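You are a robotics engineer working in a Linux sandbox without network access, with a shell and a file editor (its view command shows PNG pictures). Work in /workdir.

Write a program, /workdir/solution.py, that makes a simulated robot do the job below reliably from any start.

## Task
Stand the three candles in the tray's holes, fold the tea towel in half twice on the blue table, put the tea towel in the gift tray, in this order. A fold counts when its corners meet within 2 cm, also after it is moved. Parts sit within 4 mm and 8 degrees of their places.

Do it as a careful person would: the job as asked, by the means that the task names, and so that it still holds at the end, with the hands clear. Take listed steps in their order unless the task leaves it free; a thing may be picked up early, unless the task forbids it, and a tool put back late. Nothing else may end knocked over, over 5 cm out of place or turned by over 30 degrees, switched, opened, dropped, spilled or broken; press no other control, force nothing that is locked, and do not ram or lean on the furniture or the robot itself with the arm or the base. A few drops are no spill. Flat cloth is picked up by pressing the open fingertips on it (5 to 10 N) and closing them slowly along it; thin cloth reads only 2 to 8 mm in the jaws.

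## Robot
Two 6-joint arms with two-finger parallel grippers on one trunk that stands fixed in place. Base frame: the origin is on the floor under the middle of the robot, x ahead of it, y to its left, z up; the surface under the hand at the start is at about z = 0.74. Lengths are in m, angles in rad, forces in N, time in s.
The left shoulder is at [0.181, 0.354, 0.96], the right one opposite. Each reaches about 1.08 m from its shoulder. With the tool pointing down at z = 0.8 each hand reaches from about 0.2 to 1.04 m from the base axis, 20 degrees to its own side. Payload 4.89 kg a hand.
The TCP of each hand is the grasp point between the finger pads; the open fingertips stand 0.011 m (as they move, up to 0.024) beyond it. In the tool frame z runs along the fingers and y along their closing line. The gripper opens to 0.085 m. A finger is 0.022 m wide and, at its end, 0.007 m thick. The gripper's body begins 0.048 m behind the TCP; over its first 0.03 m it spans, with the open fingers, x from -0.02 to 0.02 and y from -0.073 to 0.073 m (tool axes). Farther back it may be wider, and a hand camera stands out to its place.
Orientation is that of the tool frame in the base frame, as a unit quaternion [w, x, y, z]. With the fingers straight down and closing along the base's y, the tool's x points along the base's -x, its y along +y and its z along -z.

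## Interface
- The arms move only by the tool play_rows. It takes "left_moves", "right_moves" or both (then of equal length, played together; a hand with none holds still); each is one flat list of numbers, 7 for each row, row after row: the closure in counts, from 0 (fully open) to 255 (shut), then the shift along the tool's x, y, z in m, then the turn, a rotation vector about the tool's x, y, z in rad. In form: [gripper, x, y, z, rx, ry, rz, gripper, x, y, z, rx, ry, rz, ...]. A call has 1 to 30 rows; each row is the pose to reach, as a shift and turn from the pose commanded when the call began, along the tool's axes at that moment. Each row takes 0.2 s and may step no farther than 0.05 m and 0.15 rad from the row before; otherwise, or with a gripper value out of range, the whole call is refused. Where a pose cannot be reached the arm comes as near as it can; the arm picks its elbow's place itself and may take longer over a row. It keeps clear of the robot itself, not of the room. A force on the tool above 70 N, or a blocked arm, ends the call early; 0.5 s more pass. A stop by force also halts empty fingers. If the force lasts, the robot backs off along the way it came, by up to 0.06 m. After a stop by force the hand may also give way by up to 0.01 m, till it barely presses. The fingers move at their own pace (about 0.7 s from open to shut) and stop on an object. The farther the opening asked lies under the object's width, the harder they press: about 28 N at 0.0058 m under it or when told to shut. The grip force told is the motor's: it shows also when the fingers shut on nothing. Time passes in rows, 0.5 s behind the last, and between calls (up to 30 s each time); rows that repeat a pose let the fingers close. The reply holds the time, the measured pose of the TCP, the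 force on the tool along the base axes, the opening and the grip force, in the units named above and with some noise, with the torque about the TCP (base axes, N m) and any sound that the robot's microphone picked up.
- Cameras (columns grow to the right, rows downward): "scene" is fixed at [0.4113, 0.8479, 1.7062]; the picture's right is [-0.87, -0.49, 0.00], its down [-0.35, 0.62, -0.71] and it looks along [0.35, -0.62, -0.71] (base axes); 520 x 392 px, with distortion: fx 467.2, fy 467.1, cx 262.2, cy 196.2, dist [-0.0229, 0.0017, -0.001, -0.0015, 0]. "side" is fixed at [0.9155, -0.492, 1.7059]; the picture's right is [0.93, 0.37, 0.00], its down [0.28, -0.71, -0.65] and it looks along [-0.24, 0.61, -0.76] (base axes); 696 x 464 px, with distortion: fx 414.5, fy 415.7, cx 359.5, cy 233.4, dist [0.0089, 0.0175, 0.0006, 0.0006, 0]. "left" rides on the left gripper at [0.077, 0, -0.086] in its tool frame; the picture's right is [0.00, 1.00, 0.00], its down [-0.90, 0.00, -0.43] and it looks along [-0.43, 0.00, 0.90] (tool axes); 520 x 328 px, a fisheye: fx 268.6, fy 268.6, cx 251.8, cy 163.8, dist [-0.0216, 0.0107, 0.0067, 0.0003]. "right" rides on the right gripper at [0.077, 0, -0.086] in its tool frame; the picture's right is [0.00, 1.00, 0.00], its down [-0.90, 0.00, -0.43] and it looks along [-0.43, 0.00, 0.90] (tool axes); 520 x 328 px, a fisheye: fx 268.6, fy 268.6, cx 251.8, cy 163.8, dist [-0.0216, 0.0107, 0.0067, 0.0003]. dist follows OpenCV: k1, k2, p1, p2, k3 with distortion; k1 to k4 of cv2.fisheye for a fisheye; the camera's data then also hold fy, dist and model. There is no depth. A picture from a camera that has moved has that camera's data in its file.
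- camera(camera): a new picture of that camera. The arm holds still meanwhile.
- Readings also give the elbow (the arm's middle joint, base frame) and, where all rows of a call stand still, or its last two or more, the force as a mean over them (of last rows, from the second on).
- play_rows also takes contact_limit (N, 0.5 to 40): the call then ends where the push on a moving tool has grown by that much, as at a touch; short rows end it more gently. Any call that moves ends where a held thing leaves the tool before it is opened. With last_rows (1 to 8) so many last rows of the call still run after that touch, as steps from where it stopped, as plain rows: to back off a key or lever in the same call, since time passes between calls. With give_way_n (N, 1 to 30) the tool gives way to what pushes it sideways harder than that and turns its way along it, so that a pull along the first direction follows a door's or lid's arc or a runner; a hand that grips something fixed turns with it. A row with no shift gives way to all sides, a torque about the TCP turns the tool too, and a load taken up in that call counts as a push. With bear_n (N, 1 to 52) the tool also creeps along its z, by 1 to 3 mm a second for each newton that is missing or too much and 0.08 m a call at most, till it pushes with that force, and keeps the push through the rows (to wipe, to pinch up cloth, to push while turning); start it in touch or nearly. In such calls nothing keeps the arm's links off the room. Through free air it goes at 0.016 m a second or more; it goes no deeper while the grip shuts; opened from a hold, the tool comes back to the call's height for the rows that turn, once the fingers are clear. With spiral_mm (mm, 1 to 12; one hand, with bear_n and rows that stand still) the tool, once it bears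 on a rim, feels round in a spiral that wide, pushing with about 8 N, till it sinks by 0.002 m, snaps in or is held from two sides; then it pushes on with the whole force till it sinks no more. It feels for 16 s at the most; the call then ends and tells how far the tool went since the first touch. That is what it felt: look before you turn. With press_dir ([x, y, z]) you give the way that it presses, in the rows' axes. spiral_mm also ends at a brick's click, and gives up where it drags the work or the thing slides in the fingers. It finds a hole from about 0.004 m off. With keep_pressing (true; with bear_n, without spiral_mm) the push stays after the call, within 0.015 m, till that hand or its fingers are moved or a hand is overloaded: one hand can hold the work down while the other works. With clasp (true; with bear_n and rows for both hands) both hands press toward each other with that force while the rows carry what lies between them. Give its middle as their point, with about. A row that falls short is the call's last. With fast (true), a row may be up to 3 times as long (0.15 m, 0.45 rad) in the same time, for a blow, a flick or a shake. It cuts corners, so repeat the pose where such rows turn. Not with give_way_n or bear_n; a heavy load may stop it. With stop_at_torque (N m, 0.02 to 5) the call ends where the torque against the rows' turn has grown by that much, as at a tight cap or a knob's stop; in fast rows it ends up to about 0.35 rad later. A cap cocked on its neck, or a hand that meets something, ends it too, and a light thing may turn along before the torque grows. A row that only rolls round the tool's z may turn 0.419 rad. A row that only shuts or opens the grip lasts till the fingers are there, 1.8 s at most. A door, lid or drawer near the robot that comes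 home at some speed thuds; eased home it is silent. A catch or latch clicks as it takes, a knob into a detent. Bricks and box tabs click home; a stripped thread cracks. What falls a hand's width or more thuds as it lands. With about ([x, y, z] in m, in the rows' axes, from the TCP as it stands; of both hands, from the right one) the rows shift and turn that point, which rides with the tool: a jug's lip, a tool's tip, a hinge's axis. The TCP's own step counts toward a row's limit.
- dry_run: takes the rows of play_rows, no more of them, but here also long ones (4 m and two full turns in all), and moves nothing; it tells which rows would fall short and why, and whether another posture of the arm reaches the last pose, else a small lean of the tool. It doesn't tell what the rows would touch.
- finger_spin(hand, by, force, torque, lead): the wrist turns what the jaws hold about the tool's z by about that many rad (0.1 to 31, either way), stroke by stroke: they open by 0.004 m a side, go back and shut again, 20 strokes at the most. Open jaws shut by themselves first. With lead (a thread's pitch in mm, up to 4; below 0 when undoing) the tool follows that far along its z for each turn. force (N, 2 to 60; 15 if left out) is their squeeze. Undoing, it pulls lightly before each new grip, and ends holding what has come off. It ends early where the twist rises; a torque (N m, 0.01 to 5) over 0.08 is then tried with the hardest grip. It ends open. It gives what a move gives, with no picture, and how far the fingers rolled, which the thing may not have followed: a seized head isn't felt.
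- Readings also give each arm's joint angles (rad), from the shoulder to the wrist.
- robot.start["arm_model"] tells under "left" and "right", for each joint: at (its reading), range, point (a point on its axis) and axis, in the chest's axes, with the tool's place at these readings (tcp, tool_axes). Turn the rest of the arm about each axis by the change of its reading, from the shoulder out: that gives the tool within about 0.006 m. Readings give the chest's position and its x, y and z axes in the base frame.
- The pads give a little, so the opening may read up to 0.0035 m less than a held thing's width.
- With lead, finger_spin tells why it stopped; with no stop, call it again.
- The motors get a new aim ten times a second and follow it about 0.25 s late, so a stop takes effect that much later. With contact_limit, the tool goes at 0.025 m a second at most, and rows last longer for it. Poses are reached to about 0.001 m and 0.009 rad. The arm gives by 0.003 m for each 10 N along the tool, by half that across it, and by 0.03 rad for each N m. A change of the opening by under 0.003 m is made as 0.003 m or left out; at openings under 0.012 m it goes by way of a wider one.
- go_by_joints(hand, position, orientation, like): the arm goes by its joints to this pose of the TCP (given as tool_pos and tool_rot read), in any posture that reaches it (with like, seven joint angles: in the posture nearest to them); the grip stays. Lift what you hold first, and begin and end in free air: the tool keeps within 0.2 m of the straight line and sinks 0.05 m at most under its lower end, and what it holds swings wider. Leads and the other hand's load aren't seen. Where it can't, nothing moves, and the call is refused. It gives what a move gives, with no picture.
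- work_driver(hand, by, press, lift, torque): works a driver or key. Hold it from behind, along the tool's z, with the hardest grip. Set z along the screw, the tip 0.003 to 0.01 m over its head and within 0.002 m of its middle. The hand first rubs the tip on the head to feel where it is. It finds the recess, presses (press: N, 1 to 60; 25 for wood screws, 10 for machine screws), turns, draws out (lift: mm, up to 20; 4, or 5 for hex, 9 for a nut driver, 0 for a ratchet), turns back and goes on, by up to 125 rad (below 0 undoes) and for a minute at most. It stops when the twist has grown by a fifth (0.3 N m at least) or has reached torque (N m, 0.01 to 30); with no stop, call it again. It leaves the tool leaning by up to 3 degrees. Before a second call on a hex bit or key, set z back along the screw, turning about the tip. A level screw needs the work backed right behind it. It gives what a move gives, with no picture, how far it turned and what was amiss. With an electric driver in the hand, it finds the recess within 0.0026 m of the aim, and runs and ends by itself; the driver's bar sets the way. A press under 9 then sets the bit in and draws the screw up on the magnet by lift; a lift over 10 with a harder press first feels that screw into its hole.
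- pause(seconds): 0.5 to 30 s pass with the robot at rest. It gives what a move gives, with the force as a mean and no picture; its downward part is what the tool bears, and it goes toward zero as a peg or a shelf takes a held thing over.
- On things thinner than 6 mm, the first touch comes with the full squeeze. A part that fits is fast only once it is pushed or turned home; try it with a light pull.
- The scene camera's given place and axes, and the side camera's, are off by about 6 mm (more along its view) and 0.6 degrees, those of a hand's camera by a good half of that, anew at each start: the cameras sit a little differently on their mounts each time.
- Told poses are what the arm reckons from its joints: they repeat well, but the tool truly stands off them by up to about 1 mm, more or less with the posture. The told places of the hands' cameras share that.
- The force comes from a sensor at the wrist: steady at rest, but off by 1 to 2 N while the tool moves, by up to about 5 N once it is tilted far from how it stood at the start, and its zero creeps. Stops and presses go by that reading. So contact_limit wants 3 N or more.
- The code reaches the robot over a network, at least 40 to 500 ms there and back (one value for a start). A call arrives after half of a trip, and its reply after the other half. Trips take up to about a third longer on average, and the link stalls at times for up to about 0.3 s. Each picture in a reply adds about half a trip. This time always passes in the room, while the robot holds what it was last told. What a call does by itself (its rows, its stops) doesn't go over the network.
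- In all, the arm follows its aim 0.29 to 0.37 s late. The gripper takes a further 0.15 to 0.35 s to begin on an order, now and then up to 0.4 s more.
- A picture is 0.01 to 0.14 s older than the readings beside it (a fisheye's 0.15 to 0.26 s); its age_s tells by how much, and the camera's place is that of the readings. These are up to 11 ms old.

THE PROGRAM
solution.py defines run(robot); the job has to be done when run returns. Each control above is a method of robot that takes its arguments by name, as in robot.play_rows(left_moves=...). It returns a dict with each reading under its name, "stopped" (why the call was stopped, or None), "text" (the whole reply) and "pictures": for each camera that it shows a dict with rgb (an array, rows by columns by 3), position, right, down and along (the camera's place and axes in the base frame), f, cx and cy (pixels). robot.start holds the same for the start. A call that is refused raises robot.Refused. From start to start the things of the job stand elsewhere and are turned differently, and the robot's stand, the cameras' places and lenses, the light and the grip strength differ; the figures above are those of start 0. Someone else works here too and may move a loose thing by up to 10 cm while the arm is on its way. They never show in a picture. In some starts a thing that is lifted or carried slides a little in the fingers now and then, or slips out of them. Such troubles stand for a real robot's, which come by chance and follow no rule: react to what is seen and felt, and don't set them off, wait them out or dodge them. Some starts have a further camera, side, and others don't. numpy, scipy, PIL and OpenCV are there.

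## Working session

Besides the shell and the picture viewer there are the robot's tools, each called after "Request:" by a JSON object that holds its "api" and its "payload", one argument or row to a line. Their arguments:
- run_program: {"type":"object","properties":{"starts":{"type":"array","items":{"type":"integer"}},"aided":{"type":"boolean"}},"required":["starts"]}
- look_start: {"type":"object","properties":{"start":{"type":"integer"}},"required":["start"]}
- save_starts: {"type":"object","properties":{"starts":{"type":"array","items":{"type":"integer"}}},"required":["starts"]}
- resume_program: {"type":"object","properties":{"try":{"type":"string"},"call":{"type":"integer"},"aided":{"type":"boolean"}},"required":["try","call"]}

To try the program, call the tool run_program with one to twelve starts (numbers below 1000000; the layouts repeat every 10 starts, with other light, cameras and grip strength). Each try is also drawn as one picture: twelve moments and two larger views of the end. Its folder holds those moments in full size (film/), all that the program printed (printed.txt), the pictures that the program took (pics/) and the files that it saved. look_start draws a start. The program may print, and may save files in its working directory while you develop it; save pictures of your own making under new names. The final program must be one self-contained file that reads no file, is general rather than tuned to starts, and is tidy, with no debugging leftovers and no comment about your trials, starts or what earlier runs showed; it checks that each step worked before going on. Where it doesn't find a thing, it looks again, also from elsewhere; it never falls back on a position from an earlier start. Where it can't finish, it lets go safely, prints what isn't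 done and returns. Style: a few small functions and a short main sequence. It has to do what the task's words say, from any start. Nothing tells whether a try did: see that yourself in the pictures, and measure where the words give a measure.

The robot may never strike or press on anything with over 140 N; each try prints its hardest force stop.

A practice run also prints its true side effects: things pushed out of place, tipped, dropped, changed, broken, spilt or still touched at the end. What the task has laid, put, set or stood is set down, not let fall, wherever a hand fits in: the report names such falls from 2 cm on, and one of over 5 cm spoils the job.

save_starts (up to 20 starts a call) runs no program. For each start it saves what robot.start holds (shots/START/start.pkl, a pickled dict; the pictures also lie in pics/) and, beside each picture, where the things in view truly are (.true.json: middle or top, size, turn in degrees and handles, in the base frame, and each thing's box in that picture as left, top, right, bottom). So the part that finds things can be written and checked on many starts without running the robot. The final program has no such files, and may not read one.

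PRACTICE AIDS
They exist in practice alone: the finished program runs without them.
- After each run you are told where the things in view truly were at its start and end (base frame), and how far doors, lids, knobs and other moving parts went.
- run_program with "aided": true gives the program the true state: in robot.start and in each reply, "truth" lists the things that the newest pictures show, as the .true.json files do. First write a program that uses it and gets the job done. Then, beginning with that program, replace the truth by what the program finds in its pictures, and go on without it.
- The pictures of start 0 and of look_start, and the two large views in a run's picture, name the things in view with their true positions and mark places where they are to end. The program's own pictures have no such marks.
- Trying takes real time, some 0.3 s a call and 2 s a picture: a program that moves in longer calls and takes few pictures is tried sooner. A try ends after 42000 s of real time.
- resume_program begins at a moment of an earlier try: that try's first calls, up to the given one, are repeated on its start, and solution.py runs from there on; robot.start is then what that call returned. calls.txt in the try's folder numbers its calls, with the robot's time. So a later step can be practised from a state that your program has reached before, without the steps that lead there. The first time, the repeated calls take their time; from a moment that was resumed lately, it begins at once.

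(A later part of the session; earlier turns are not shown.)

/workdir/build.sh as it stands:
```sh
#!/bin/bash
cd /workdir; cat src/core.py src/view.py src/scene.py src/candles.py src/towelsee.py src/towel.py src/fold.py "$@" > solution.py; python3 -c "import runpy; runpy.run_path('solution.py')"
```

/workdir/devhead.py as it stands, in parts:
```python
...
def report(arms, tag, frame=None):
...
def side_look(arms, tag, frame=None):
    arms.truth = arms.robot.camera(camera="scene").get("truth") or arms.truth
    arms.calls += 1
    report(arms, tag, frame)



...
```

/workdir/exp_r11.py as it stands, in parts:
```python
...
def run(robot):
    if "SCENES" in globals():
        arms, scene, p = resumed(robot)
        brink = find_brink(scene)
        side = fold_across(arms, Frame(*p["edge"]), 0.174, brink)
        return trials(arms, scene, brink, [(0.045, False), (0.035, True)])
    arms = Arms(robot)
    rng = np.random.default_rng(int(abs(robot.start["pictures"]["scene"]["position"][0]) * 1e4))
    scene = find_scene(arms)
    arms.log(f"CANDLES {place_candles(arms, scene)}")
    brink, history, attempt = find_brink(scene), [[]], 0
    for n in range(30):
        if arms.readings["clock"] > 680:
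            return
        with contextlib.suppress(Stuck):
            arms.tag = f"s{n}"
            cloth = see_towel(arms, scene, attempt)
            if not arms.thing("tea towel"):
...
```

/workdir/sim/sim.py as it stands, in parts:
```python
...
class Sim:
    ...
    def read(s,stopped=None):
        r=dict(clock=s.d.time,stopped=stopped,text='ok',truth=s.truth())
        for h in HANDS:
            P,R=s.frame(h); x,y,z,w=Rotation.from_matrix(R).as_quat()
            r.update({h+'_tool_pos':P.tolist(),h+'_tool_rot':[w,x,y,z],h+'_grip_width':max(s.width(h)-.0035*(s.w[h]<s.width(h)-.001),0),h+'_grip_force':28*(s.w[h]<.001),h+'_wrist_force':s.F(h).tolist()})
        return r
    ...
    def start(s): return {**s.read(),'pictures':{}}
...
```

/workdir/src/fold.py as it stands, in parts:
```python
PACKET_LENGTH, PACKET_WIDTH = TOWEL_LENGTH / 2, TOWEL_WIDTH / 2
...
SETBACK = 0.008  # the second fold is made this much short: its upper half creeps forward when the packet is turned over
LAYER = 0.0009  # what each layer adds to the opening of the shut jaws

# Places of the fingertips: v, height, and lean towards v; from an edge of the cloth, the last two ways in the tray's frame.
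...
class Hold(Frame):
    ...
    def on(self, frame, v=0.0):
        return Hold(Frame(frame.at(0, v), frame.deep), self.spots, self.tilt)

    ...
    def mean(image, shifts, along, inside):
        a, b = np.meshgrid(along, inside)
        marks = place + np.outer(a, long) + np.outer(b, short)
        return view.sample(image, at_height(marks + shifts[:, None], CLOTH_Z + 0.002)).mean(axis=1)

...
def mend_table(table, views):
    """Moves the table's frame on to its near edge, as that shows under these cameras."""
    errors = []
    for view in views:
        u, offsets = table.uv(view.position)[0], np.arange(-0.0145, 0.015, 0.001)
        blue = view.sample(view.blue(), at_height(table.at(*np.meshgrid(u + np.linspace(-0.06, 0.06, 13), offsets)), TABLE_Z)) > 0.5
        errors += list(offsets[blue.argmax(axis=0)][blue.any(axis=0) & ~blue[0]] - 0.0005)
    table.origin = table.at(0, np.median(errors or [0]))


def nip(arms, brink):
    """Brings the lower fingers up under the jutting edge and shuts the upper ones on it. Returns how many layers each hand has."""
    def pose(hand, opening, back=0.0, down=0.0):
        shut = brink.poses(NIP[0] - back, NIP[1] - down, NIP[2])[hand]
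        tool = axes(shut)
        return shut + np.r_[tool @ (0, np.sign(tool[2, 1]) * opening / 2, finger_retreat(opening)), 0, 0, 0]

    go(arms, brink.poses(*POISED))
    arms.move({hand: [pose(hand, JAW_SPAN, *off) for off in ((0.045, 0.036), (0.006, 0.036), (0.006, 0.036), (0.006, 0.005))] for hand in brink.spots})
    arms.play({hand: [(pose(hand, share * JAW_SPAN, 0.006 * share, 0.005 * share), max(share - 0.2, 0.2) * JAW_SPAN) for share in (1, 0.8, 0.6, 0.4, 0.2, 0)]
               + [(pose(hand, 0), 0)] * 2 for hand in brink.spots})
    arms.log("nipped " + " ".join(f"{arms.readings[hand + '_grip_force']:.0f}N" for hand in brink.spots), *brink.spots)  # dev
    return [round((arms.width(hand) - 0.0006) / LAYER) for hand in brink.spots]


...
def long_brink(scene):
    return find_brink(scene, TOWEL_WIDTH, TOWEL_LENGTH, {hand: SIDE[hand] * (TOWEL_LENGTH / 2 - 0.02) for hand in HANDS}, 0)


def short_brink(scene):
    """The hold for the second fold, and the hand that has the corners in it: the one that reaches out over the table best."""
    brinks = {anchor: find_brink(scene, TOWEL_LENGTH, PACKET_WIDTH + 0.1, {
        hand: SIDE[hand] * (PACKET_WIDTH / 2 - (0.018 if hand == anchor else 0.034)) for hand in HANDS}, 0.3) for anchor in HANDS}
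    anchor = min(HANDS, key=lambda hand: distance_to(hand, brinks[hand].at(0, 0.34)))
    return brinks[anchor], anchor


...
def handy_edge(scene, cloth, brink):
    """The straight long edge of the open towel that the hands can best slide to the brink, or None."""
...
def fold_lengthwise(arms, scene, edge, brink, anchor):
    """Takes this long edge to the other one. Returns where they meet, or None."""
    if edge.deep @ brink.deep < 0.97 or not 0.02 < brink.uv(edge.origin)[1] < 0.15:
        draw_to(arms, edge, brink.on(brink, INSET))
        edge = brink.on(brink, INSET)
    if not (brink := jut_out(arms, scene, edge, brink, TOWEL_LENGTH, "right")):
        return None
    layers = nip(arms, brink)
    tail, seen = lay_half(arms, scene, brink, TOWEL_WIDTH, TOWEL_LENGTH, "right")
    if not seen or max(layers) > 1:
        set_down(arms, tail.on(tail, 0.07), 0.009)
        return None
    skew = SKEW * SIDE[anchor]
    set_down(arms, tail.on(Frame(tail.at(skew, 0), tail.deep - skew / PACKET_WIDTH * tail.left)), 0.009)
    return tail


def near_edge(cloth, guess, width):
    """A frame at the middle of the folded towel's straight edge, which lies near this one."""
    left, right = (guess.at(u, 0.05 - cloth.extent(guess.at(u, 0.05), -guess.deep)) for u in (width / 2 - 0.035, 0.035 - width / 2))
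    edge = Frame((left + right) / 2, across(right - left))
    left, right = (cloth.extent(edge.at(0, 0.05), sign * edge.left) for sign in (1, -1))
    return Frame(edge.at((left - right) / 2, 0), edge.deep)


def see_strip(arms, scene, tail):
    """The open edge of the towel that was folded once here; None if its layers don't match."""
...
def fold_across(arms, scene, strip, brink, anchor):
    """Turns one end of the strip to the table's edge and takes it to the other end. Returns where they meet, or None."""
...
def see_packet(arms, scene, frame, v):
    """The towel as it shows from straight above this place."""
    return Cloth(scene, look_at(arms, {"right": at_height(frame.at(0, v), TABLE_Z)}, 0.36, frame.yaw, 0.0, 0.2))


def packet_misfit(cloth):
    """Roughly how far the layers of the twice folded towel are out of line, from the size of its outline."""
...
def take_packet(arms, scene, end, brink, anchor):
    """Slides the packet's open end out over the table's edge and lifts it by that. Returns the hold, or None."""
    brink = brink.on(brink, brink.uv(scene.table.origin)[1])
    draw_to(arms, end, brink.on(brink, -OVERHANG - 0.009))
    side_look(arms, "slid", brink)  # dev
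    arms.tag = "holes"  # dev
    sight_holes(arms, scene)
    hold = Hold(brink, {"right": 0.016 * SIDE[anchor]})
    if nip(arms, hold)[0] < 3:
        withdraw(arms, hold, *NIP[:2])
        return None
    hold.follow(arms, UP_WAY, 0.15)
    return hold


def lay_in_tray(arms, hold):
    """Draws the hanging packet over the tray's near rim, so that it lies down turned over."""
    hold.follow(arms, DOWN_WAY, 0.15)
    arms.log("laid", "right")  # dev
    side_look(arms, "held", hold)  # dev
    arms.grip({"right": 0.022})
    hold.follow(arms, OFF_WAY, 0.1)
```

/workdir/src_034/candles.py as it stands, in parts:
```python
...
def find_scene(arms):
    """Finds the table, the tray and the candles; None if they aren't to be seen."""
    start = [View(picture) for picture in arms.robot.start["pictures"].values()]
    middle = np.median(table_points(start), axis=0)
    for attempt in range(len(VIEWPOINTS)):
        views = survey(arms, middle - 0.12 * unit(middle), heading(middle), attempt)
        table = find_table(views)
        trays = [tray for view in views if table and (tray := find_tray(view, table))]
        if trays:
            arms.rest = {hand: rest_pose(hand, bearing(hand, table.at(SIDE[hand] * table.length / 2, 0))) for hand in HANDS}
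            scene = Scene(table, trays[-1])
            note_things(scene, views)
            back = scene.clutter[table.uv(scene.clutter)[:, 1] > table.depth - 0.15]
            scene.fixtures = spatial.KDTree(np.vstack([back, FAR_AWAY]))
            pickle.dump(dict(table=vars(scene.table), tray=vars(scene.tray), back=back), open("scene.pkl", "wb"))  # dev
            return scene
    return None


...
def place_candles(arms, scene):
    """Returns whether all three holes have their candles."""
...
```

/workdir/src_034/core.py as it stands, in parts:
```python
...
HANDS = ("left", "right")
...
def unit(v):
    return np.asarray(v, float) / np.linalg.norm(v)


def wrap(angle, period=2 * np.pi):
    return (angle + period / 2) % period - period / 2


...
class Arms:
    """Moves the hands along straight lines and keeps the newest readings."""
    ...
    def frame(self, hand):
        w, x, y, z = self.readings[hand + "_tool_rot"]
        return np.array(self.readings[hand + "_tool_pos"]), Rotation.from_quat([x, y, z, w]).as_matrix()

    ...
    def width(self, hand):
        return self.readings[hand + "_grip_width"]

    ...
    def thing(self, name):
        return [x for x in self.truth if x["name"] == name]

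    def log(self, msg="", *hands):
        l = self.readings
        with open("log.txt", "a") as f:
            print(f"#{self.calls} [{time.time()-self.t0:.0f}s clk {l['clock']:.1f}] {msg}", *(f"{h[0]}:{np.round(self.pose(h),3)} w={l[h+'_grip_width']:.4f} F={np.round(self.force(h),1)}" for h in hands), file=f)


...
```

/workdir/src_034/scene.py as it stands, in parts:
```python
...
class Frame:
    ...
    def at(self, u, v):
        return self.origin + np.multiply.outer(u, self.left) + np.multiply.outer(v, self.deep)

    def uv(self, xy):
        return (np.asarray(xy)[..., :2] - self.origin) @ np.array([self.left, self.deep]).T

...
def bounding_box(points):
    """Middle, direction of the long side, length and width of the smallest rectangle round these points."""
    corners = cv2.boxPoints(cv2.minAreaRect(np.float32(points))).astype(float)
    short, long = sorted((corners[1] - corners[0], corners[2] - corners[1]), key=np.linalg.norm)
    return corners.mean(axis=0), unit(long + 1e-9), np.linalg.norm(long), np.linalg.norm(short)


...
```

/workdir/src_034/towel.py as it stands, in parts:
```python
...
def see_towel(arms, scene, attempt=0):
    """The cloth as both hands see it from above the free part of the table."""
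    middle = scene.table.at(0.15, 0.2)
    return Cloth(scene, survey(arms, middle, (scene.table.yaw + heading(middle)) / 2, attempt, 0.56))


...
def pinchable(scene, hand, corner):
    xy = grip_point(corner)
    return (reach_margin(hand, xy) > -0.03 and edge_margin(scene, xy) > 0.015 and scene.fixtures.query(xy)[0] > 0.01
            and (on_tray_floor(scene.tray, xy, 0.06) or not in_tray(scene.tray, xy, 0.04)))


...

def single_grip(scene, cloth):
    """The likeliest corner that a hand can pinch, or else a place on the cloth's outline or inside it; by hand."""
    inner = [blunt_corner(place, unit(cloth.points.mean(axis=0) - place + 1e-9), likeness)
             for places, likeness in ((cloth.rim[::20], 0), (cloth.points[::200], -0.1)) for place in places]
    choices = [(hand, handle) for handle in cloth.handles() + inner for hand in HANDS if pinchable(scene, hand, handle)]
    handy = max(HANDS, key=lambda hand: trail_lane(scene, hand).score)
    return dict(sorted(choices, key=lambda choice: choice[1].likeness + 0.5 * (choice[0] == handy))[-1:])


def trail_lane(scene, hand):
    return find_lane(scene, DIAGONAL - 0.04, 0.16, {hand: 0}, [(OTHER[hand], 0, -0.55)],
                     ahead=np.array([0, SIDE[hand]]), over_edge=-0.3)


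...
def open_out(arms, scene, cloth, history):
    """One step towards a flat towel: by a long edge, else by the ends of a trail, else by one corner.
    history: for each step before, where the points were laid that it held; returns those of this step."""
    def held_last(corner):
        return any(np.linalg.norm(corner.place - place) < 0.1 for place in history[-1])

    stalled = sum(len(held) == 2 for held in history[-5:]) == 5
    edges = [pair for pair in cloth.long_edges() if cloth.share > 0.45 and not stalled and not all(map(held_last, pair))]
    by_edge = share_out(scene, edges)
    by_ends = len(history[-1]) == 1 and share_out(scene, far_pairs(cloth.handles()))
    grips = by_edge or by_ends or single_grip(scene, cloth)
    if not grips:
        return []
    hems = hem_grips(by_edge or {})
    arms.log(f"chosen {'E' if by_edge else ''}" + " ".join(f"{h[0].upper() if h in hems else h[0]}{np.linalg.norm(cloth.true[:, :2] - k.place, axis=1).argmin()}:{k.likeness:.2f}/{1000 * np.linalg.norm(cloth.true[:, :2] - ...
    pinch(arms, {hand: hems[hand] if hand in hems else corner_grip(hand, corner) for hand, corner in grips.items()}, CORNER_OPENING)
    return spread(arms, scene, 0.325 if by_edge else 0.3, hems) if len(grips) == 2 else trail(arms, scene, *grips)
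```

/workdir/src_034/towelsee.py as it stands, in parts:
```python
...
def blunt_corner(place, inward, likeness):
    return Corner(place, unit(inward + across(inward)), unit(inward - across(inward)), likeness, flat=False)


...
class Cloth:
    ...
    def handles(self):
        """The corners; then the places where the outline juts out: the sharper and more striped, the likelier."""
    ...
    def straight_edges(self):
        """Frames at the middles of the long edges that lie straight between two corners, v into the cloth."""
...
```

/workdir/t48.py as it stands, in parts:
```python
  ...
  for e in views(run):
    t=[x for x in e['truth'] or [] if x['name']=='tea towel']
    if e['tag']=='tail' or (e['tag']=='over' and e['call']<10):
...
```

```bash
cd /workdir; python3 - <<'EOF'
s=open('src/fold.py').read()
s=s.replace("LAYER = 0.0009  # what each layer adds to the opening of the shut jaws\n","")
s=s.replace(" Returns how many layers each hand has."," Returns how thick it is in each hand.")
s=s.replace("return [round((arms.width(hand) - 0.0006) / LAYER) for hand in brink.spots]","return [arms.width(hand) for hand in brink.spots]")
s=s.replace("max(layers) > 1:","max(thickness) > 0.0022:").replace("layers = nip(arms, brink)","thickness = nip(arms, brink)")
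s=s.replace("nip(arms, hold)[0] < 3:","nip(arms, hold)[0] < 0.003:")
open('src/fold.py','w').write(s)
s=open('src/towel.py').read()
a=s.index('def single_grip'); b=s.index('def trail_lane')
s=s[:a]+'''def single_grip(scene, cloth, afresh):
    """The likeliest corner that a hand can pinch, or else a place on the cloth's outline or inside it; by hand.
    afresh: a place well inside comes first, where the fingers take only the top layer."""
    def blunt(place, likeness):
        return blunt_corner(place, unit(cloth.points.mean(axis=0) - place + 1e-9), likeness)

    depth = ndimage.distance_transform_edt(cloth.mask) * cloth.STEP
    inner = [blunt(place, 0) for place in cloth.rim[::20]] + [
        blunt(place, 1 + min(cloth.at(depth, place[None])[0], 0.05) if afresh else -0.1) for place in cloth.points[::100]]
    choices = [(hand, handle) for handle in cloth.handles() + inner for hand in HANDS if pinchable(scene, hand, handle)]
    handy = max(HANDS, key=lambda hand: trail_lane(scene, hand).score)
    return dict(sorted(choices, key=lambda choice: choice[1].likeness + 0.5 * (choice[0] == handy))[-1:])


'''+s[b:]
s=s.replace("single_grip(scene, cloth)\n","single_grip(scene, cloth, len(history[-1]) == 1 or folded)\n")
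s=s.replace('''    stalled = sum(''','''    folded = cloth.share < 0.33 and len(cloth.points) * cloth.STEP ** 2 > 0.9 * np.prod(bounding_box(cloth.points)[2:])
    stalled = sum(''')
open('src/towel.py','w').write(s)
EOF
cat > exp.py <<'EOF'


def inspect(arms, scene, frame, v, tag):
    arms.tag = tag
    cloth = see_packet(arms, scene, frame, v)
    if not arms.thing("tea towel"):
        side_look(arms, "x")
    report(arms, tag, frame)
    arms.log(f"MISFIT {1000 * packet_misfit(cloth):.0f} {getattr(cloth, 'dev', cloth.share)} middle {[np.round(1000 * frame.uv(x['middle'])) for x in arms.thing('tea towel')]}")
    return cloth


def chain(arms, scene, edge, first, second, anchor):
    tail = fold_lengthwise(arms, scene, edge, first, anchor)
    strip = tail and see_strip(arms, scene, tail)
    tail = strip and fold_across(arms, scene, strip, second, anchor)
    if not tail:
        return False
    cloth = inspect(arms, scene, tail, 0.11, "packet")
    if packet_misfit(cloth) < 0.06 and (hold := take_packet(arms, scene, near_edge(cloth, tail, PACKET_WIDTH), second, anchor)):
        lay_in_tray(arms, hold.on(scene.tray))
        inspect(arms, scene, scene.tray, -0.2, "tray")
        return True


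def run(robot):
    global SKEW
    arms = Arms(robot)
    rng = np.random.default_rng(int(abs(robot.start["pictures"]["scene"]["position"][0]) * 1e4))
    scene = find_scene(arms)
    arms.log(f"CANDLES {place_candles(arms, scene)}")
    first, (second, anchor), history, attempt = long_brink(scene), short_brink(scene), [[]], 0
    for n in range(30):
        with contextlib.suppress(Stuck):
            if arms.readings["clock"] > 480:
                return
            arms.tag = f"s{n}"
            cloth = see_towel(arms, scene, attempt)
            if not arms.thing("tea towel"):
                side_look(arms, "x")
            cloth.true = report(arms, f"s{n}")
            arms.log(f"share {cloth.share:.2f} corners {[round(float(k.likeness), 2) for k in cloth.corners]} straight {[round(np.degrees(wrap(e.yaw - first.yaw))) for e in cloth.straight_edges()]}")
            if edge := handy_edge(scene, cloth, first):
                SKEW = float(rng.choice([0.002, 0.007]))
                arms.log(f"!FOLD skew {SKEW} anchor {anchor}")
                if chain(arms, scene, edge, first, second, anchor):
                    return
                history = [[]]
            elif arms.readings["clock"] > 440:
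                return
            else:
                history.append(open_out(arms, scene, cloth, history) if cloth.share > 0.05 else [])
                attempt += not history[-1]
EOF
cat mock4.py | head -80
```

```text
import sys, os, re, numpy as np
sys.path.insert(0,'/workdir')
import mock
from mock import D, Mock
def direct(d):
    os.chdir('/workdir'); S={}; exec(open('solution.py').read(),S)
    M=[(c,tc) for t,c,tc,sc in D['maps'](d,'s0$')]; sc=D['load_scene'](d)
    os.makedirs('/tmp/mock',exist_ok=True); os.chdir('/tmp/mock')
    robot=Mock(S,M); arms=S['Arms'](robot)
    arms.rest={h:S['rest_pose'](h,S['bearing'](h,sc.table.at(S['SIDE'][h]*sc.table.length/2,0))) for h in S['HANDS']}
    arms.mount={h:np.zeros(3) for h in S['HANDS']}
    scene=S['Scene'](sc.table,sc.tray); scene.fixtures=sc.fixtures; F=S['Frame']
    l=S['find_lane'](scene,0.172,0.494,{h:S['SIDE'][h]*0.228 for h in S['HANDS']},[("right",0,-0.07)],sc.table.yaw); e=F(l.at(0,-0.18),l.deep)
    b=S['find_brink'](scene); side=S['fold_across'](arms,e,0.174,b)
    S['see_packet'](arms,scene,b,0.1); S['look_at'](arms,{"right":S['at_height'](b.at(0.04,0.04),0.74)},0.2,b.yaw,0,0.25)
    S['slide_to_brink'](arms,F(b.at(0,0.025),b.deep),b)
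    S['look_at'](arms, {"right": S['at_height'](scene.tray.origin, 0.765)}, 0.26, scene.tray.yaw, 0.2, 0.25)
    S['take_packet'](arms,b,0.016); S['lay_in_tray'](arms,scene.tray,b,0.016); S['see_packet'](arms,scene,scene.tray,-0.2)
    S['look_at'](arms,{"right":S['at_height'](scene.tray.at(0.04,-0.1),0.74)},0.2,b.yaw,0,0.25)
    f=lambda fr,w:' '.join(f"{S['leaning'](fr,0,*x)[5]:.2f}" for x in w)
    print(d,side,'bad',robot.bad,'gap',round(float(robot.gap),2),'| F',f(b,S['FOLD_WAY']),'| T',f(b,S['TAKE_WAY']),'| U',f(b,S['UP_WAY']),'| D',f(scene.tray,S['DOWN_WAY']))
for d in sys.argv[2:]:
    if sys.argv[1]=='d': direct(d)
    else:
        os.chdir('/workdir'); tags=[t for t,c,tc,sc in D['maps'](d) if re.match(r's\d+$|strip',t)]
        print(d,len(tags),end=' '); mock.mock_run(d,tags); os.system("grep -c STRIP /tmp/mock/log.txt; grep chosen /tmp/mock/log.txt | head -8 | sed 's/.*chosen//' | tr '\\n' '|'; echo")
```

```bash
cd /workdir; ls; wc -l src/*.py exp.py devhead.py; cat build.sh
```

```text
brief.py
build.sh
dev.py
dev2.py
devhead.py
exp.py
exp_013.py
exp_017.py
exp_030.py
exp_m.py
exp_probe.py
exp_r1.py
exp_r10.py
exp_r11.py
exp_r12.py
exp_r2.py
exp_r3.py
exp_r4.py
exp_r5.py
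exp_r6.py
exp_r7.py
exp_r8.py
exp_r9.py
fold2.py
kin_check.py
lg.sh
mkscenes.py
mock.py
mock2.py
mock3.py
mock4.py
mont.py
old
pics
rig.py
runs
scenes.py
shots
sim
solution.py
src
src_011
src_013
src_017
src_024
src_029
src_030
src_034
stages.py
start0
t1.py
t10.py
t11.py
t12.py
t13.py
t14.py
t15.py
t16.py
t17.py
t18.py
t19.py
t2.py
t20.py
t21.py
t22.py
t23.py
t24.py
t25.py
t26.py
t27.py
t28.py
t29.py
t3.py
t30.py
t31.py
t32.py
t33.py
t34.py
t35.py
t36.py
t37.py
t38.py
t39.py
t4.py
t40.py
t41.py
t42.py
t43.py
t44.py
t45.py
t46.py
t47.py
t48.py
t5.py
t6.py
t7.py
t8.py
t9.py
  334 src/candles.py
  235 src/core.py
  339 src/fold.py
  180 src/scene.py
  296 src/towel.py
  146 src/towelsee.py
  112 src/view.py
   53 exp.py
   58 devhead.py
 1753 total
#!/bin/bash
cd /workdir; cat src/core.py src/view.py src/scene.py src/candles.py src/towelsee.py src/towel.py src/fold.py "$@" > solution.py; python3 -c "import runpy; runpy.run_path('solution.py')"
```

```bash
cd /workdir; cat src/fold.py
```

```text
PACKET_LENGTH, PACKET_WIDTH = TOWEL_LENGTH / 2, TOWEL_WIDTH / 2
OVERHANG = 0.018  # how far an edge of the cloth juts out beyond the table's when it is taken: more would hang down
INSET = 0.03  # how far inside the table's edge it is brought before that
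TAIL = 0.3  # about where the trailing edge comes to lie, as a share of the length that is folded
SKEW = 0.005  # the first fold is made this much askew: its inner layer is left too long by the second
SETBACK = 0.008  # the second fold is made this much short: its upper half creeps forward when the packet is turned over

# Places of the fingertips: v, height, and lean towards v; from an edge of the cloth, the last two ways in the tray's frame.
OVERLOOK, PRESSING, POISED, NIP = (0.04, 0.13, 0), (0.055, 0.002, 0), (-0.06, 0.11, 0.5), (0.002, 0.002, 0.9)
UP_WAY = [(0, 0.03, 0.9), (0.09, 0.2, 0.9), (0.09, 0.31, 0.7)]
DOWN_WAY = [(-0.3, 0.31, 0.5), (-0.41, 0.31, 0.5), (-0.41, 0.225, 0.5), (-0.3, 0.19, 0.3), (-0.2, 0.11, 0.1), (-0.12, 0.04, 0),
            (-0.095, 0.017, -0.1)]
OFF_WAY = [(-0.085, 0.03, -0.05), (-0.085, 0.1, 0)]


class Hold(Frame):
    """A frame at an edge of the cloth, v into it. spots: the u of each hand; tilt: how far it points towards the other."""

    def __init__(self, frame, spots, tilt=0.0):
        super().__init__(frame.origin, frame.deep)
        self.spots, self.tilt = spots, tilt

    def on(self, frame, v=0.0):
        return Hold(Frame(frame.at(0, v), frame.deep), self.spots, self.tilt)

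    def pose(self, hand, v, height, lean):
        """The shut fingertips at this place, closing along v, and leaning as nearly so as the arm allows; or None."""
        place, yaw = self.at(self.spots[hand], v), self.yaw - SIDE[hand] * np.pi / 2
        leans = sorted(np.arange(-10, 14) / 10, key=lambda other: abs(other - lean))
        poses = (tip_pose(place, height, yaw, self.tilt, SIDE[hand] * other) for other in leans)
        return next((pose for pose in poses if spare_reach(hand, pose) > 0.006), None)

    def reaches(self, *point):
        return all(self.pose(hand, *point) is not None for hand in self.spots)

    def poses(self, v, height, lean):
        """Those of all hands, drawn in as far as either arm needs."""
        for nearer in np.arange(v, v - 0.2, -0.005):
            if self.reaches(nearer, height, lean):
                return {hand: self.pose(hand, nearer, height, lean) for hand in self.spots}
        raise Stuck

    def follow(self, arms, way, speed=0.2):
        stages = [self.poses(*point) for point in way]
        arms.move({hand: [stage[hand] for stage in stages] for hand in self.spots}, speed, cloth=True)


def folding_way(length, over_edge=True):
    """Outwards with the hanging cloth till more than half of it lies, and back low towards its trailing edge.
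    That is swept back by the table's edge, or else by its top."""
    free, tail, far = length - 0.017, TAIL * length, 0.835 * length
    sweep = ([(-0.06, 0.7 * free, 0.6), (0.45 * free, 0.7 * free, 0.9)] if over_edge
             else [(tail - 0.1, free + 0.025, 0.6), (tail + 0.03, free - 0.02, 0.9)])
    return [*sweep, (0.62 * length, 0.8 * free, 0.9), (far, 0.55 * free, 0.9), (far, 0.37 * free, 0.9), (tail + 0.105, 0.055, 0.3)]


def best_hold(scene, holds, way, width, covered):
    """The hold whose way the arms follow best, of those that have room for cloth this wide over this range of v."""
    def roomy(hold):
        place = hold.at(*np.meshgrid(np.linspace(-width / 2, width / 2, 5), np.linspace(*covered, 5)))
        return min(free_margin(scene, place).min(), edge_margin(scene, place).min()) > 0.01

    def strain(hold):
        poses = [(hand, hold.pose(hand, *point), point[2]) for point in way for hand in HANDS]
        return (sum(2 if pose is None else (SIDE[hand] * pose[5] - lean) ** 2 for hand, pose, lean in poses)
                + max(distance_to(hand, hold.at(spot, 0.3)) for hand, spot in hold.spots.items()))

    return min(list(filter(roomy, holds)) or holds, key=strain)


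def find_brink(scene, length, width, spots, tilt):
    """The hold on the table's near edge for folding cloth of this size."""
    holds = [Hold(Frame(scene.table.at(u, 0), scene.table.deep), spots, tilt) for u in np.arange(-0.4, 0.41, 0.02)]
    return best_hold(scene, holds, [NIP] * 3 + folding_way(length), width, (0.03, 0.4))


def find_bed(scene, brink, length, width):
    """The hold from which the cloth is laid: the brink, or one aslant where an arm doesn't reach far enough from there."""
    if brink.reaches(0.74 * length, 0.37 * length, 0.9):
        return brink
    holds = [brink.on(Frame(brink.at(u, v), towards(brink.yaw + turn)), -TAIL * length)
             for u in np.arange(-0.2, 0.11, 0.05) for v in (0.13, 0.16) for turn in (-1.2, -1, -0.8, 0.8, 1, 1.2)]
    return best_hold(scene, holds, folding_way(length, False), width, (TAIL * length - 0.03, 0.85 * length))


def between(start, goal):
    """Frames that lead from one to the other."""
    turn = wrap(goal.yaw - start.yaw)
    return [Frame(start.origin + share * (goal.origin - start.origin), towards(start.yaw + share * turn))
            for share in np.linspace(0, 1, 2 + int(8 * abs(turn)))]


def slide(arms, way):
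    """Presses the shut fingertips on the cloth at the way's first poses and draws it along the table through the others."""
    press_on(arms, way[0], 0)
    down = {hand: np.r_[0, 0, arms.aim[hand][2] - pose[2] - 0.001, 0, 0, 0] for hand, pose in way[0].items()}
    arms.move({hand: [poses[hand] + down[hand] for poses in (*way, way[-1])] for hand in down}, 0.12)
    arms.log("slid", *down)  # dev
    arms.move({hand: [within_reach(hand, raised(arms.aim[hand], arms.aim[hand][2] + 0.04))] for hand in down})


def draw_to(arms, edge, goal):
    """Slides the cloth by this edge till that lies at the goal."""
    slide(arms, [goal.on(frame).poses(*PRESSING) for frame in between(edge, goal)])


def turn_strip(arms, end, goal, far_hand):
    """Swings the strip round by both its ends till this one lies at the goal."""
    u = -0.03 * SIDE[far_hand]
    far = next((v for v in np.arange(0.44, 0.26, -0.02) if distance_to(far_hand, goal.at(u, v)) < 1.08), 0.26)
    spots = {far_hand: (u, far), OTHER[far_hand]: (-u, PRESSING[0])}
    slide(arms, [{hand: reach_tip(hand, frame.at(*spot), PRESSING[1], near_bearing(hand, goal.origin, goal.yaw) + wrap(frame.yaw - goal.yaw), least=0.45)
                  for hand, spot in spots.items()} for frame in between(end, goal)])


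def sight_corner(view, place, long, short):
    """Where a corner of the towel lies near this place, from its two stripes and its long edge; None if they don't show."""
    def mean(image, shifts, along, inside):
        a, b = np.meshgrid(along, inside)
        marks = place + np.outer(a, long) + np.outer(b, short)
        return view.sample(image, at_height(marks + shifts[:, None], CLOTH_Z + 0.002)).mean(axis=1)

    def likeness(shifts):
        stripes, gaps = (mean(red, shifts, np.add.outer(STRIPES, (-off, off)), np.arange(0.002, 0.03, 0.004)) for off in (0.0015, 0.006))
        outside, inside = (mean(blue, shifts, np.arange(0.01, 0.06, 0.01), sign * np.array([0.001, 0.003, 0.007])) for sign in (-1, 1))
        return np.clip((stripes - gaps) / 0.3, 0.01, None) ** 0.5 * (outside - inside)

    red, blue = view.excess("r", "g"), view.blue()
    shift, clarity = best_shift(likeness, 2, 0.06, 41)
    view.dev = np.round(1000 * shift @ np.array([long, short]).T).astype(int).tolist(), round(float(clarity), 2)  # dev
    return place + shift if clarity > 0.4 else None


def sight_edge(views, guess, width, anchor):
    """This hold, moved on to the edge whose corners show near it; None if they don't. anchor: the hand at a true corner."""
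    corners = {}
    for hand, view in views.items():
        sides = -SIDE[hand] * guess.left, guess.deep
        corners[hand] = sight_corner(view, guess.at(SIDE[hand] * width / 2, 0), *sides[::1 if width > TOWEL_WIDTH else -1])
    if any(corner is None for corner in corners.values()):
        return None
    span = corners["left"] - corners["right"]
    views["left"].span = np.linalg.norm(span)  # dev
    if abs(np.linalg.norm(span) - width) > 0.018:
        return None
    return guess.on(Frame(corners[anchor] - SIDE[anchor] * width / 2 * unit(span), -across(span)))


def mend_table(table, views):
    """Moves the table's frame on to its near edge, as that shows under these cameras."""
    errors = []
    for view in views:
        u, offsets = table.uv(view.position)[0], np.arange(-0.0145, 0.015, 0.001)
        blue = view.sample(view.blue(), at_height(table.at(*np.meshgrid(u + np.linspace(-0.06, 0.06, 13), offsets)), TABLE_Z)) > 0.5
        errors += list(offsets[blue.argmax(axis=0)][blue.any(axis=0) & ~blue[0]] - 0.0005)
    table.origin = table.at(0, np.median(errors or [0]))


def nip(arms, brink):
    """Brings the lower fingers up under the jutting edge and shuts the upper ones on it. Returns how thick it is in each hand."""
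    def pose(hand, opening, back=0.0, down=0.0):
        shut = brink.poses(NIP[0] - back, NIP[1] - down, NIP[2])[hand]
        tool = axes(shut)
        return shut + np.r_[tool @ (0, np.sign(tool[2, 1]) * opening / 2, finger_retreat(opening)), 0, 0, 0]

    go(arms, brink.poses(*POISED))
    arms.move({hand: [pose(hand, JAW_SPAN, *off) for off in ((0.045, 0.036), (0.006, 0.036), (0.006, 0.036), (0.006, 0.005))] for hand in brink.spots})
    arms.play({hand: [(pose(hand, share * JAW_SPAN, 0.006 * share, 0.005 * share), max(share - 0.2, 0.2) * JAW_SPAN) for share in (1, 0.8, 0.6, 0.4, 0.2, 0)]
               + [(pose(hand, 0), 0)] * 2 for hand in brink.spots})
    arms.log("nipped " + " ".join(f"{arms.readings[hand + '_grip_force']:.0f}N" for hand in brink.spots), *brink.spots)  # dev
    return [arms.width(hand) for hand in brink.spots]


def withdraw(arms, hold, v, height):
    """Opens the fingers a little and draws them back off the edge that they hold at this place."""
    arms.grip(dict.fromkeys(hold.spots, 0.016), 2)
    hold.follow(arms, [(v - 0.04, height + 0.002, 0.9), (v - 0.05, 0.06, 0.8)], 0.1)


def jut_out(arms, scene, edge, brink, width, anchor):
    """Looks closely at this edge and slides it out over the table's. Returns the hold there, or None."""
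    go(arms, brink.on(edge).poses(*OVERLOOK))
    arms.tag = "over"  # dev
    views = {hand: arms.look(hand) for hand in HANDS}
    mend_table(scene.table, views.values())
    brink = brink.on(brink, brink.uv(scene.table.origin)[1])
    guess = edge  # dev
    edge = sight_edge(views, brink.on(edge), width, anchor)
    report(arms, f"over {[v.dev for v in views.values()]} span {getattr(views['left'], 'span', 0):.3f} table {1000 * brink.uv(views['left'].position)[1]:.0f}", edge or guess)  # dev
    if edge:
        draw_to(arms, edge, brink.on(brink, -OVERHANG))
    return edge and brink


def lay_half(arms, scene, brink, length, width, anchor):
    """Lifts the cloth till it hangs and lays its lower half down. Returns the hold at the trailing edge, and whether that was seen."""
    bed, free = find_bed(scene, brink, length, width), length - 0.017
    guess = bed.on(bed, TAIL * length)
    brink.follow(arms, [(-0.012, 0.05, 0.9), (-0.04, 0.6 * free, 0.6)], 0.24)
    for attempt in range(2):
        if attempt:
            guess.follow(arms, [(0.05, 0.6 * free, 0.6), (0, free + 0.02, 0.4)], 0.24)
        brink.follow(arms, [(-0.08, free + 0.02, 0.4)], 0.24)
        snap(arms, "hang", brink)  # dev
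        bed.follow(arms, folding_way(length, bed is brink))
        arms.tag = "tail"  # dev
        views = {hand: arms.look(hand) for hand in HANDS}
        tail = sight_edge(views, guess, width, anchor)
        report(arms, f"tail {[v.dev for v in views.values()]} span {getattr(views['left'], 'span', 0):.3f} bed {np.degrees(bed.yaw - brink.yaw):.0f}", tail or guess)  # dev
        if tail:
            return tail, True
    return guess, False


def set_down(arms, place, height):
    """Lays the held edge down at this place."""
    bite = OVERHANG + NIP[0]
    place.follow(arms, [(bite + 0.035, height + 0.012, 0.8), (bite, height, 0.9)], 0.12)
    arms.log("placed", *HANDS)  # dev
    withdraw(arms, place, bite, height)


def long_brink(scene):
    return find_brink(scene, TOWEL_WIDTH, TOWEL_LENGTH, {hand: SIDE[hand] * (TOWEL_LENGTH / 2 - 0.02) for hand in HANDS}, 0)


def short_brink(scene):
    """The hold for the second fold, and the hand that has the corners in it: the one that reaches out over the table best."""
    brinks = {anchor: find_brink(scene, TOWEL_LENGTH, PACKET_WIDTH + 0.1, {
        hand: SIDE[hand] * (PACKET_WIDTH / 2 - (0.018 if hand == anchor else 0.034)) for hand in HANDS}, 0.3) for anchor in HANDS}
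    anchor = min(HANDS, key=lambda hand: distance_to(hand, brinks[hand].at(0, 0.34)))
    return brinks[anchor], anchor


def depth_at(cloth, edge, u):
    """How far the cloth reaches from its straight edge at this place."""
    return 0.02 + cloth.extent(edge.at(u, 0.02), edge.deep)


def handy_edge(scene, cloth, brink):
    """The straight long edge of the open towel that the hands can best slide to the brink, or None."""
    def handy(edge):
        places = {hand: edge.at(u, PRESSING[0]) for hand, u in brink.spots.items()}
        return (edge.deep @ brink.deep > -0.2 and depth_at(cloth, edge, 0) > 0.2 and brink.on(edge).reaches(*PRESSING)
                and arm_gap(places) > 0.2 and all(free_margin(scene, place) > -0.02 for place in places.values()))

    return max(filter(handy, cloth.straight_edges()), key=lambda edge: edge.deep @ brink.deep, default=None)


def fold_lengthwise(arms, scene, edge, brink, anchor):
    """Takes this long edge to the other one. Returns where they meet, or None."""
    if edge.deep @ brink.deep < 0.97 or not 0.02 < brink.uv(edge.origin)[1] < 0.15:
        draw_to(arms, edge, brink.on(brink, INSET))
        edge = brink.on(brink, INSET)
    if not (brink := jut_out(arms, scene, edge, brink, TOWEL_LENGTH, "right")):
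        return None
    thickness = nip(arms, brink)
    tail, seen = lay_half(arms, scene, brink, TOWEL_WIDTH, TOWEL_LENGTH, "right")
    if not seen or max(thickness) > 0.0022:
        set_down(arms, tail.on(tail, 0.07), 0.009)
        return None
    skew = SKEW * SIDE[anchor]
    set_down(arms, tail.on(Frame(tail.at(skew, 0), tail.deep - skew / PACKET_WIDTH * tail.left)), 0.009)
    return tail


def near_edge(cloth, guess, width):
    """A frame at the middle of the folded towel's straight edge, which lies near this one."""
    left, right = (guess.at(u, 0.05 - cloth.extent(guess.at(u, 0.05), -guess.deep)) for u in (width / 2 - 0.035, 0.035 - width / 2))
    edge = Frame((left + right) / 2, across(right - left))
    left, right = (cloth.extent(edge.at(0, 0.05), sign * edge.left) for sign in (1, -1))
    return Frame(edge.at((left - right) / 2, 0), edge.deep)


def see_strip(arms, scene, tail):
    """The open edge of the towel that was folded once here; None if its layers don't match."""
    targets = {hand: at_height(tail.at(0.17 * SIDE[hand], 0.09), TABLE_Z) for hand in HANDS}
    arms.tag = "strip"  # dev
    cloth = Cloth(scene, look_at(arms, targets, 0.36, slant=0.15, offset=0.2))
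    if cloth.share < 0.4:
        return None
    edge = near_edge(cloth, tail, TOWEL_LENGTH)
    depths = np.array([depth_at(cloth, edge, u) for u in (-0.21, -0.15, -0.07, 0.07, 0.15, 0.21)])
    length = 2 * cloth.extent(edge.at(0, 0.05), edge.left)
    report(arms, "strip", tail)  # dev
    arms.log(f"STRIP depths {np.round(1000 * depths).astype(int).tolist()} length {length:.3f} corners {[round(float(k.likeness), 2) for k in cloth.corners]}")  # dev
    return edge if 0.165 < depths.min() and depths.max() < 0.187 and 0.488 < length < 0.508 else None


def fold_across(arms, scene, strip, brink, anchor):
    """Turns one end of the strip to the table's edge and takes it to the other end. Returns where they meet, or None."""
    end = Frame(strip.at(-SIDE[anchor] * TOWEL_LENGTH / 2, PACKET_WIDTH / 2), SIDE[anchor] * strip.left)
    turn_strip(arms, end, brink.on(brink, INSET), anchor)
    if not (brink := jut_out(arms, scene, brink.on(brink, INSET), brink, PACKET_WIDTH, anchor)):
        return None
    nip(arms, brink)
    tail, seen = lay_half(arms, scene, brink, TOWEL_LENGTH, PACKET_WIDTH, anchor)
    set_down(arms, tail.on(tail, SETBACK if seen else 0.07), 0.012)
    return tail if seen else None


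def see_packet(arms, scene, frame, v):
    """The towel as it shows from straight above this place."""
    return Cloth(scene, look_at(arms, {"right": at_height(frame.at(0, v), TABLE_Z)}, 0.36, frame.yaw, 0.0, 0.2))


def packet_misfit(cloth):
    """Roughly how far the layers of the twice folded towel are out of line, from the size of its outline."""
    if not 0.2 < cloth.share < 0.34:
        return np.inf
    _, _, length, width = bounding_box(cloth.points)
    cloth.dev = f"box {1000 * length:.0f} x {1000 * width:.0f} fill {len(cloth.points) * cloth.STEP ** 2 / length / width:.3f}"  # dev
    return 2 * np.hypot(max(length - PACKET_LENGTH - 0.004, 0), max(width - PACKET_WIDTH - 0.002, 0))


def take_packet(arms, scene, end, brink, anchor):
    """Slides the packet's open end out over the table's edge and lifts it by that. Returns the hold, or None."""
    brink = brink.on(brink, brink.uv(scene.table.origin)[1])
    draw_to(arms, end, brink.on(brink, -OVERHANG - 0.009))
    side_look(arms, "slid", brink)  # dev
    arms.tag = "holes"  # dev
    sight_holes(arms, scene)
    hold = Hold(brink, {"right": 0.016 * SIDE[anchor]})
    if nip(arms, hold)[0] < 0.003:
        withdraw(arms, hold, *NIP[:2])
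        return None
    hold.follow(arms, UP_WAY, 0.15)
    return hold


def lay_in_tray(arms, hold):
    """Draws the hanging packet over the tray's near rim, so that it lies down turned over."""
    hold.follow(arms, DOWN_WAY, 0.15)
    arms.log("laid", "right")  # dev
    side_look(arms, "held", hold)  # dev
    arms.grip({"right": 0.022})
    hold.follow(arms, OFF_WAY, 0.1)
```

```bash
cd /workdir; cat exp.py devhead.py
```

```text
def inspect(arms, scene, frame, v, tag):
    arms.tag = tag
    cloth = see_packet(arms, scene, frame, v)
    if not arms.thing("tea towel"):
        side_look(arms, "x")
    report(arms, tag, frame)
    arms.log(f"MISFIT {1000 * packet_misfit(cloth):.0f} {getattr(cloth, 'dev', cloth.share)} middle {[np.round(1000 * frame.uv(x['middle'])) for x in arms.thing('tea towel')]}")
    return cloth


def chain(arms, scene, edge, first, second, anchor):
    tail = fold_lengthwise(arms, scene, edge, first, anchor)
    strip = tail and see_strip(arms, scene, tail)
    tail = strip and fold_across(arms, scene, strip, second, anchor)
    if not tail:
        return False
    cloth = inspect(arms, scene, tail, 0.11, "packet")
    if packet_misfit(cloth) < 0.06 and (hold := take_packet(arms, scene, near_edge(cloth, tail, PACKET_WIDTH), second, anchor)):
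        lay_in_tray(arms, hold.on(scene.tray))
        inspect(arms, scene, scene.tray, -0.2, "tray")
        return True


def run(robot):
    global SKEW
    arms = Arms(robot)
    rng = np.random.default_rng(int(abs(robot.start["pictures"]["scene"]["position"][0]) * 1e4))
    scene = find_scene(arms)
    arms.log(f"CANDLES {place_candles(arms, scene)}")
    first, (second, anchor), history, attempt = long_brink(scene), short_brink(scene), [[]], 0
    for n in range(30):
        with contextlib.suppress(Stuck):
            if arms.readings["clock"] > 480:
                return
            arms.tag = f"s{n}"
            cloth = see_towel(arms, scene, attempt)
            if not arms.thing("tea towel"):
                side_look(arms, "x")
            cloth.true = report(arms, f"s{n}")
            arms.log(f"share {cloth.share:.2f} corners {[round(float(k.likeness), 2) for k in cloth.corners]} straight {[round(np.degrees(wrap(e.yaw - first.yaw))) for e in cloth.straight_edges()]}")
            if edge := handy_edge(scene, cloth, first):
                SKEW = float(rng.choice([0.002, 0.007]))
                arms.log(f"!FOLD skew {SKEW} anchor {anchor}")
                if chain(arms, scene, edge, first, second, anchor):
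                    return
                history = [[]]
            elif arms.readings["clock"] > 440:
                return
            else:
                history.append(open_out(arms, scene, cloth, history) if cloth.share > 0.05 else [])
                attempt += not history[-1]


def cloth_truth(arms):
    return np.array(arms.thing("tea towel")[0]["own_corners"])


def report(arms, tag, frame=None):
    if not arms.thing("tea towel"):
        return None
    t = arms.thing("tea towel")[0]
    c = np.array(t["own_corners"])
    apart = np.linalg.norm(c[:, None] - c, axis=-1)
    if frame is not None:
        c[:, :2] = frame.uv(c); c[:, 2] -= CLOTH_Z
    arms.log(f"== {tag}: {np.round(c * 1000).astype(int).tolist()} open {t['lies_open']} top {t['top_z']} pairs {np.sort(np.round(1000 * apart[np.triu_indices(4, 1)]).astype(int)).tolist()}")
    return np.array(t["own_corners"])


def see(arms, scene, tag, frame=None):
    arms.tag = tag
    cloth = see_towel(arms, scene)
    if not arms.thing("tea towel"):
        side_look(arms, "x")
    cloth.true = report(arms, tag, frame)
    return cloth


def side_look(arms, tag, frame=None):
    arms.truth = arms.robot.camera(camera="scene").get("truth") or arms.truth
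    arms.calls += 1
    report(arms, tag, frame)



def resumed(robot):
    robot.start = {**robot.pause(seconds=0.5), "pictures": {}}
    arms = Arms(robot)
    here = arms.pose("right")
    key = min(SCENES, key=lambda k: np.linalg.norm(np.array(SCENES[k]["right"]) - here[:3]) + abs(SCENES[k]["clock"] - arms.readings["clock"]))
    p = SCENES[key]
    table = Frame(*p["table"][:2]); table.length, table.depth = p["table"][2:]
    scene = Scene(table, Frame(*p["tray"]))
    scene.fixtures = spatial.KDTree(np.array(p["back"] + [(9, 9)]))
    arms.rest = {hand: rest_pose(hand, bearing(hand, table.at(SIDE[hand] * table.length / 2, 0))) for hand in HANDS}
    back = np.array(p["back"])
    pickle.dump(dict(table=vars(scene.table), tray=vars(scene.tray), back=back), open("scene.pkl", "wb"))
    arms.log(f"resumed {key}")
    return arms, scene, p



def snap(arms, tag, frame=None, hand="right"):
    arms.tag = tag
    arms.look(hand)
    if not arms.thing("tea towel"):
        side_look(arms, tag, frame)
    else:
        report(arms, tag, frame)
```

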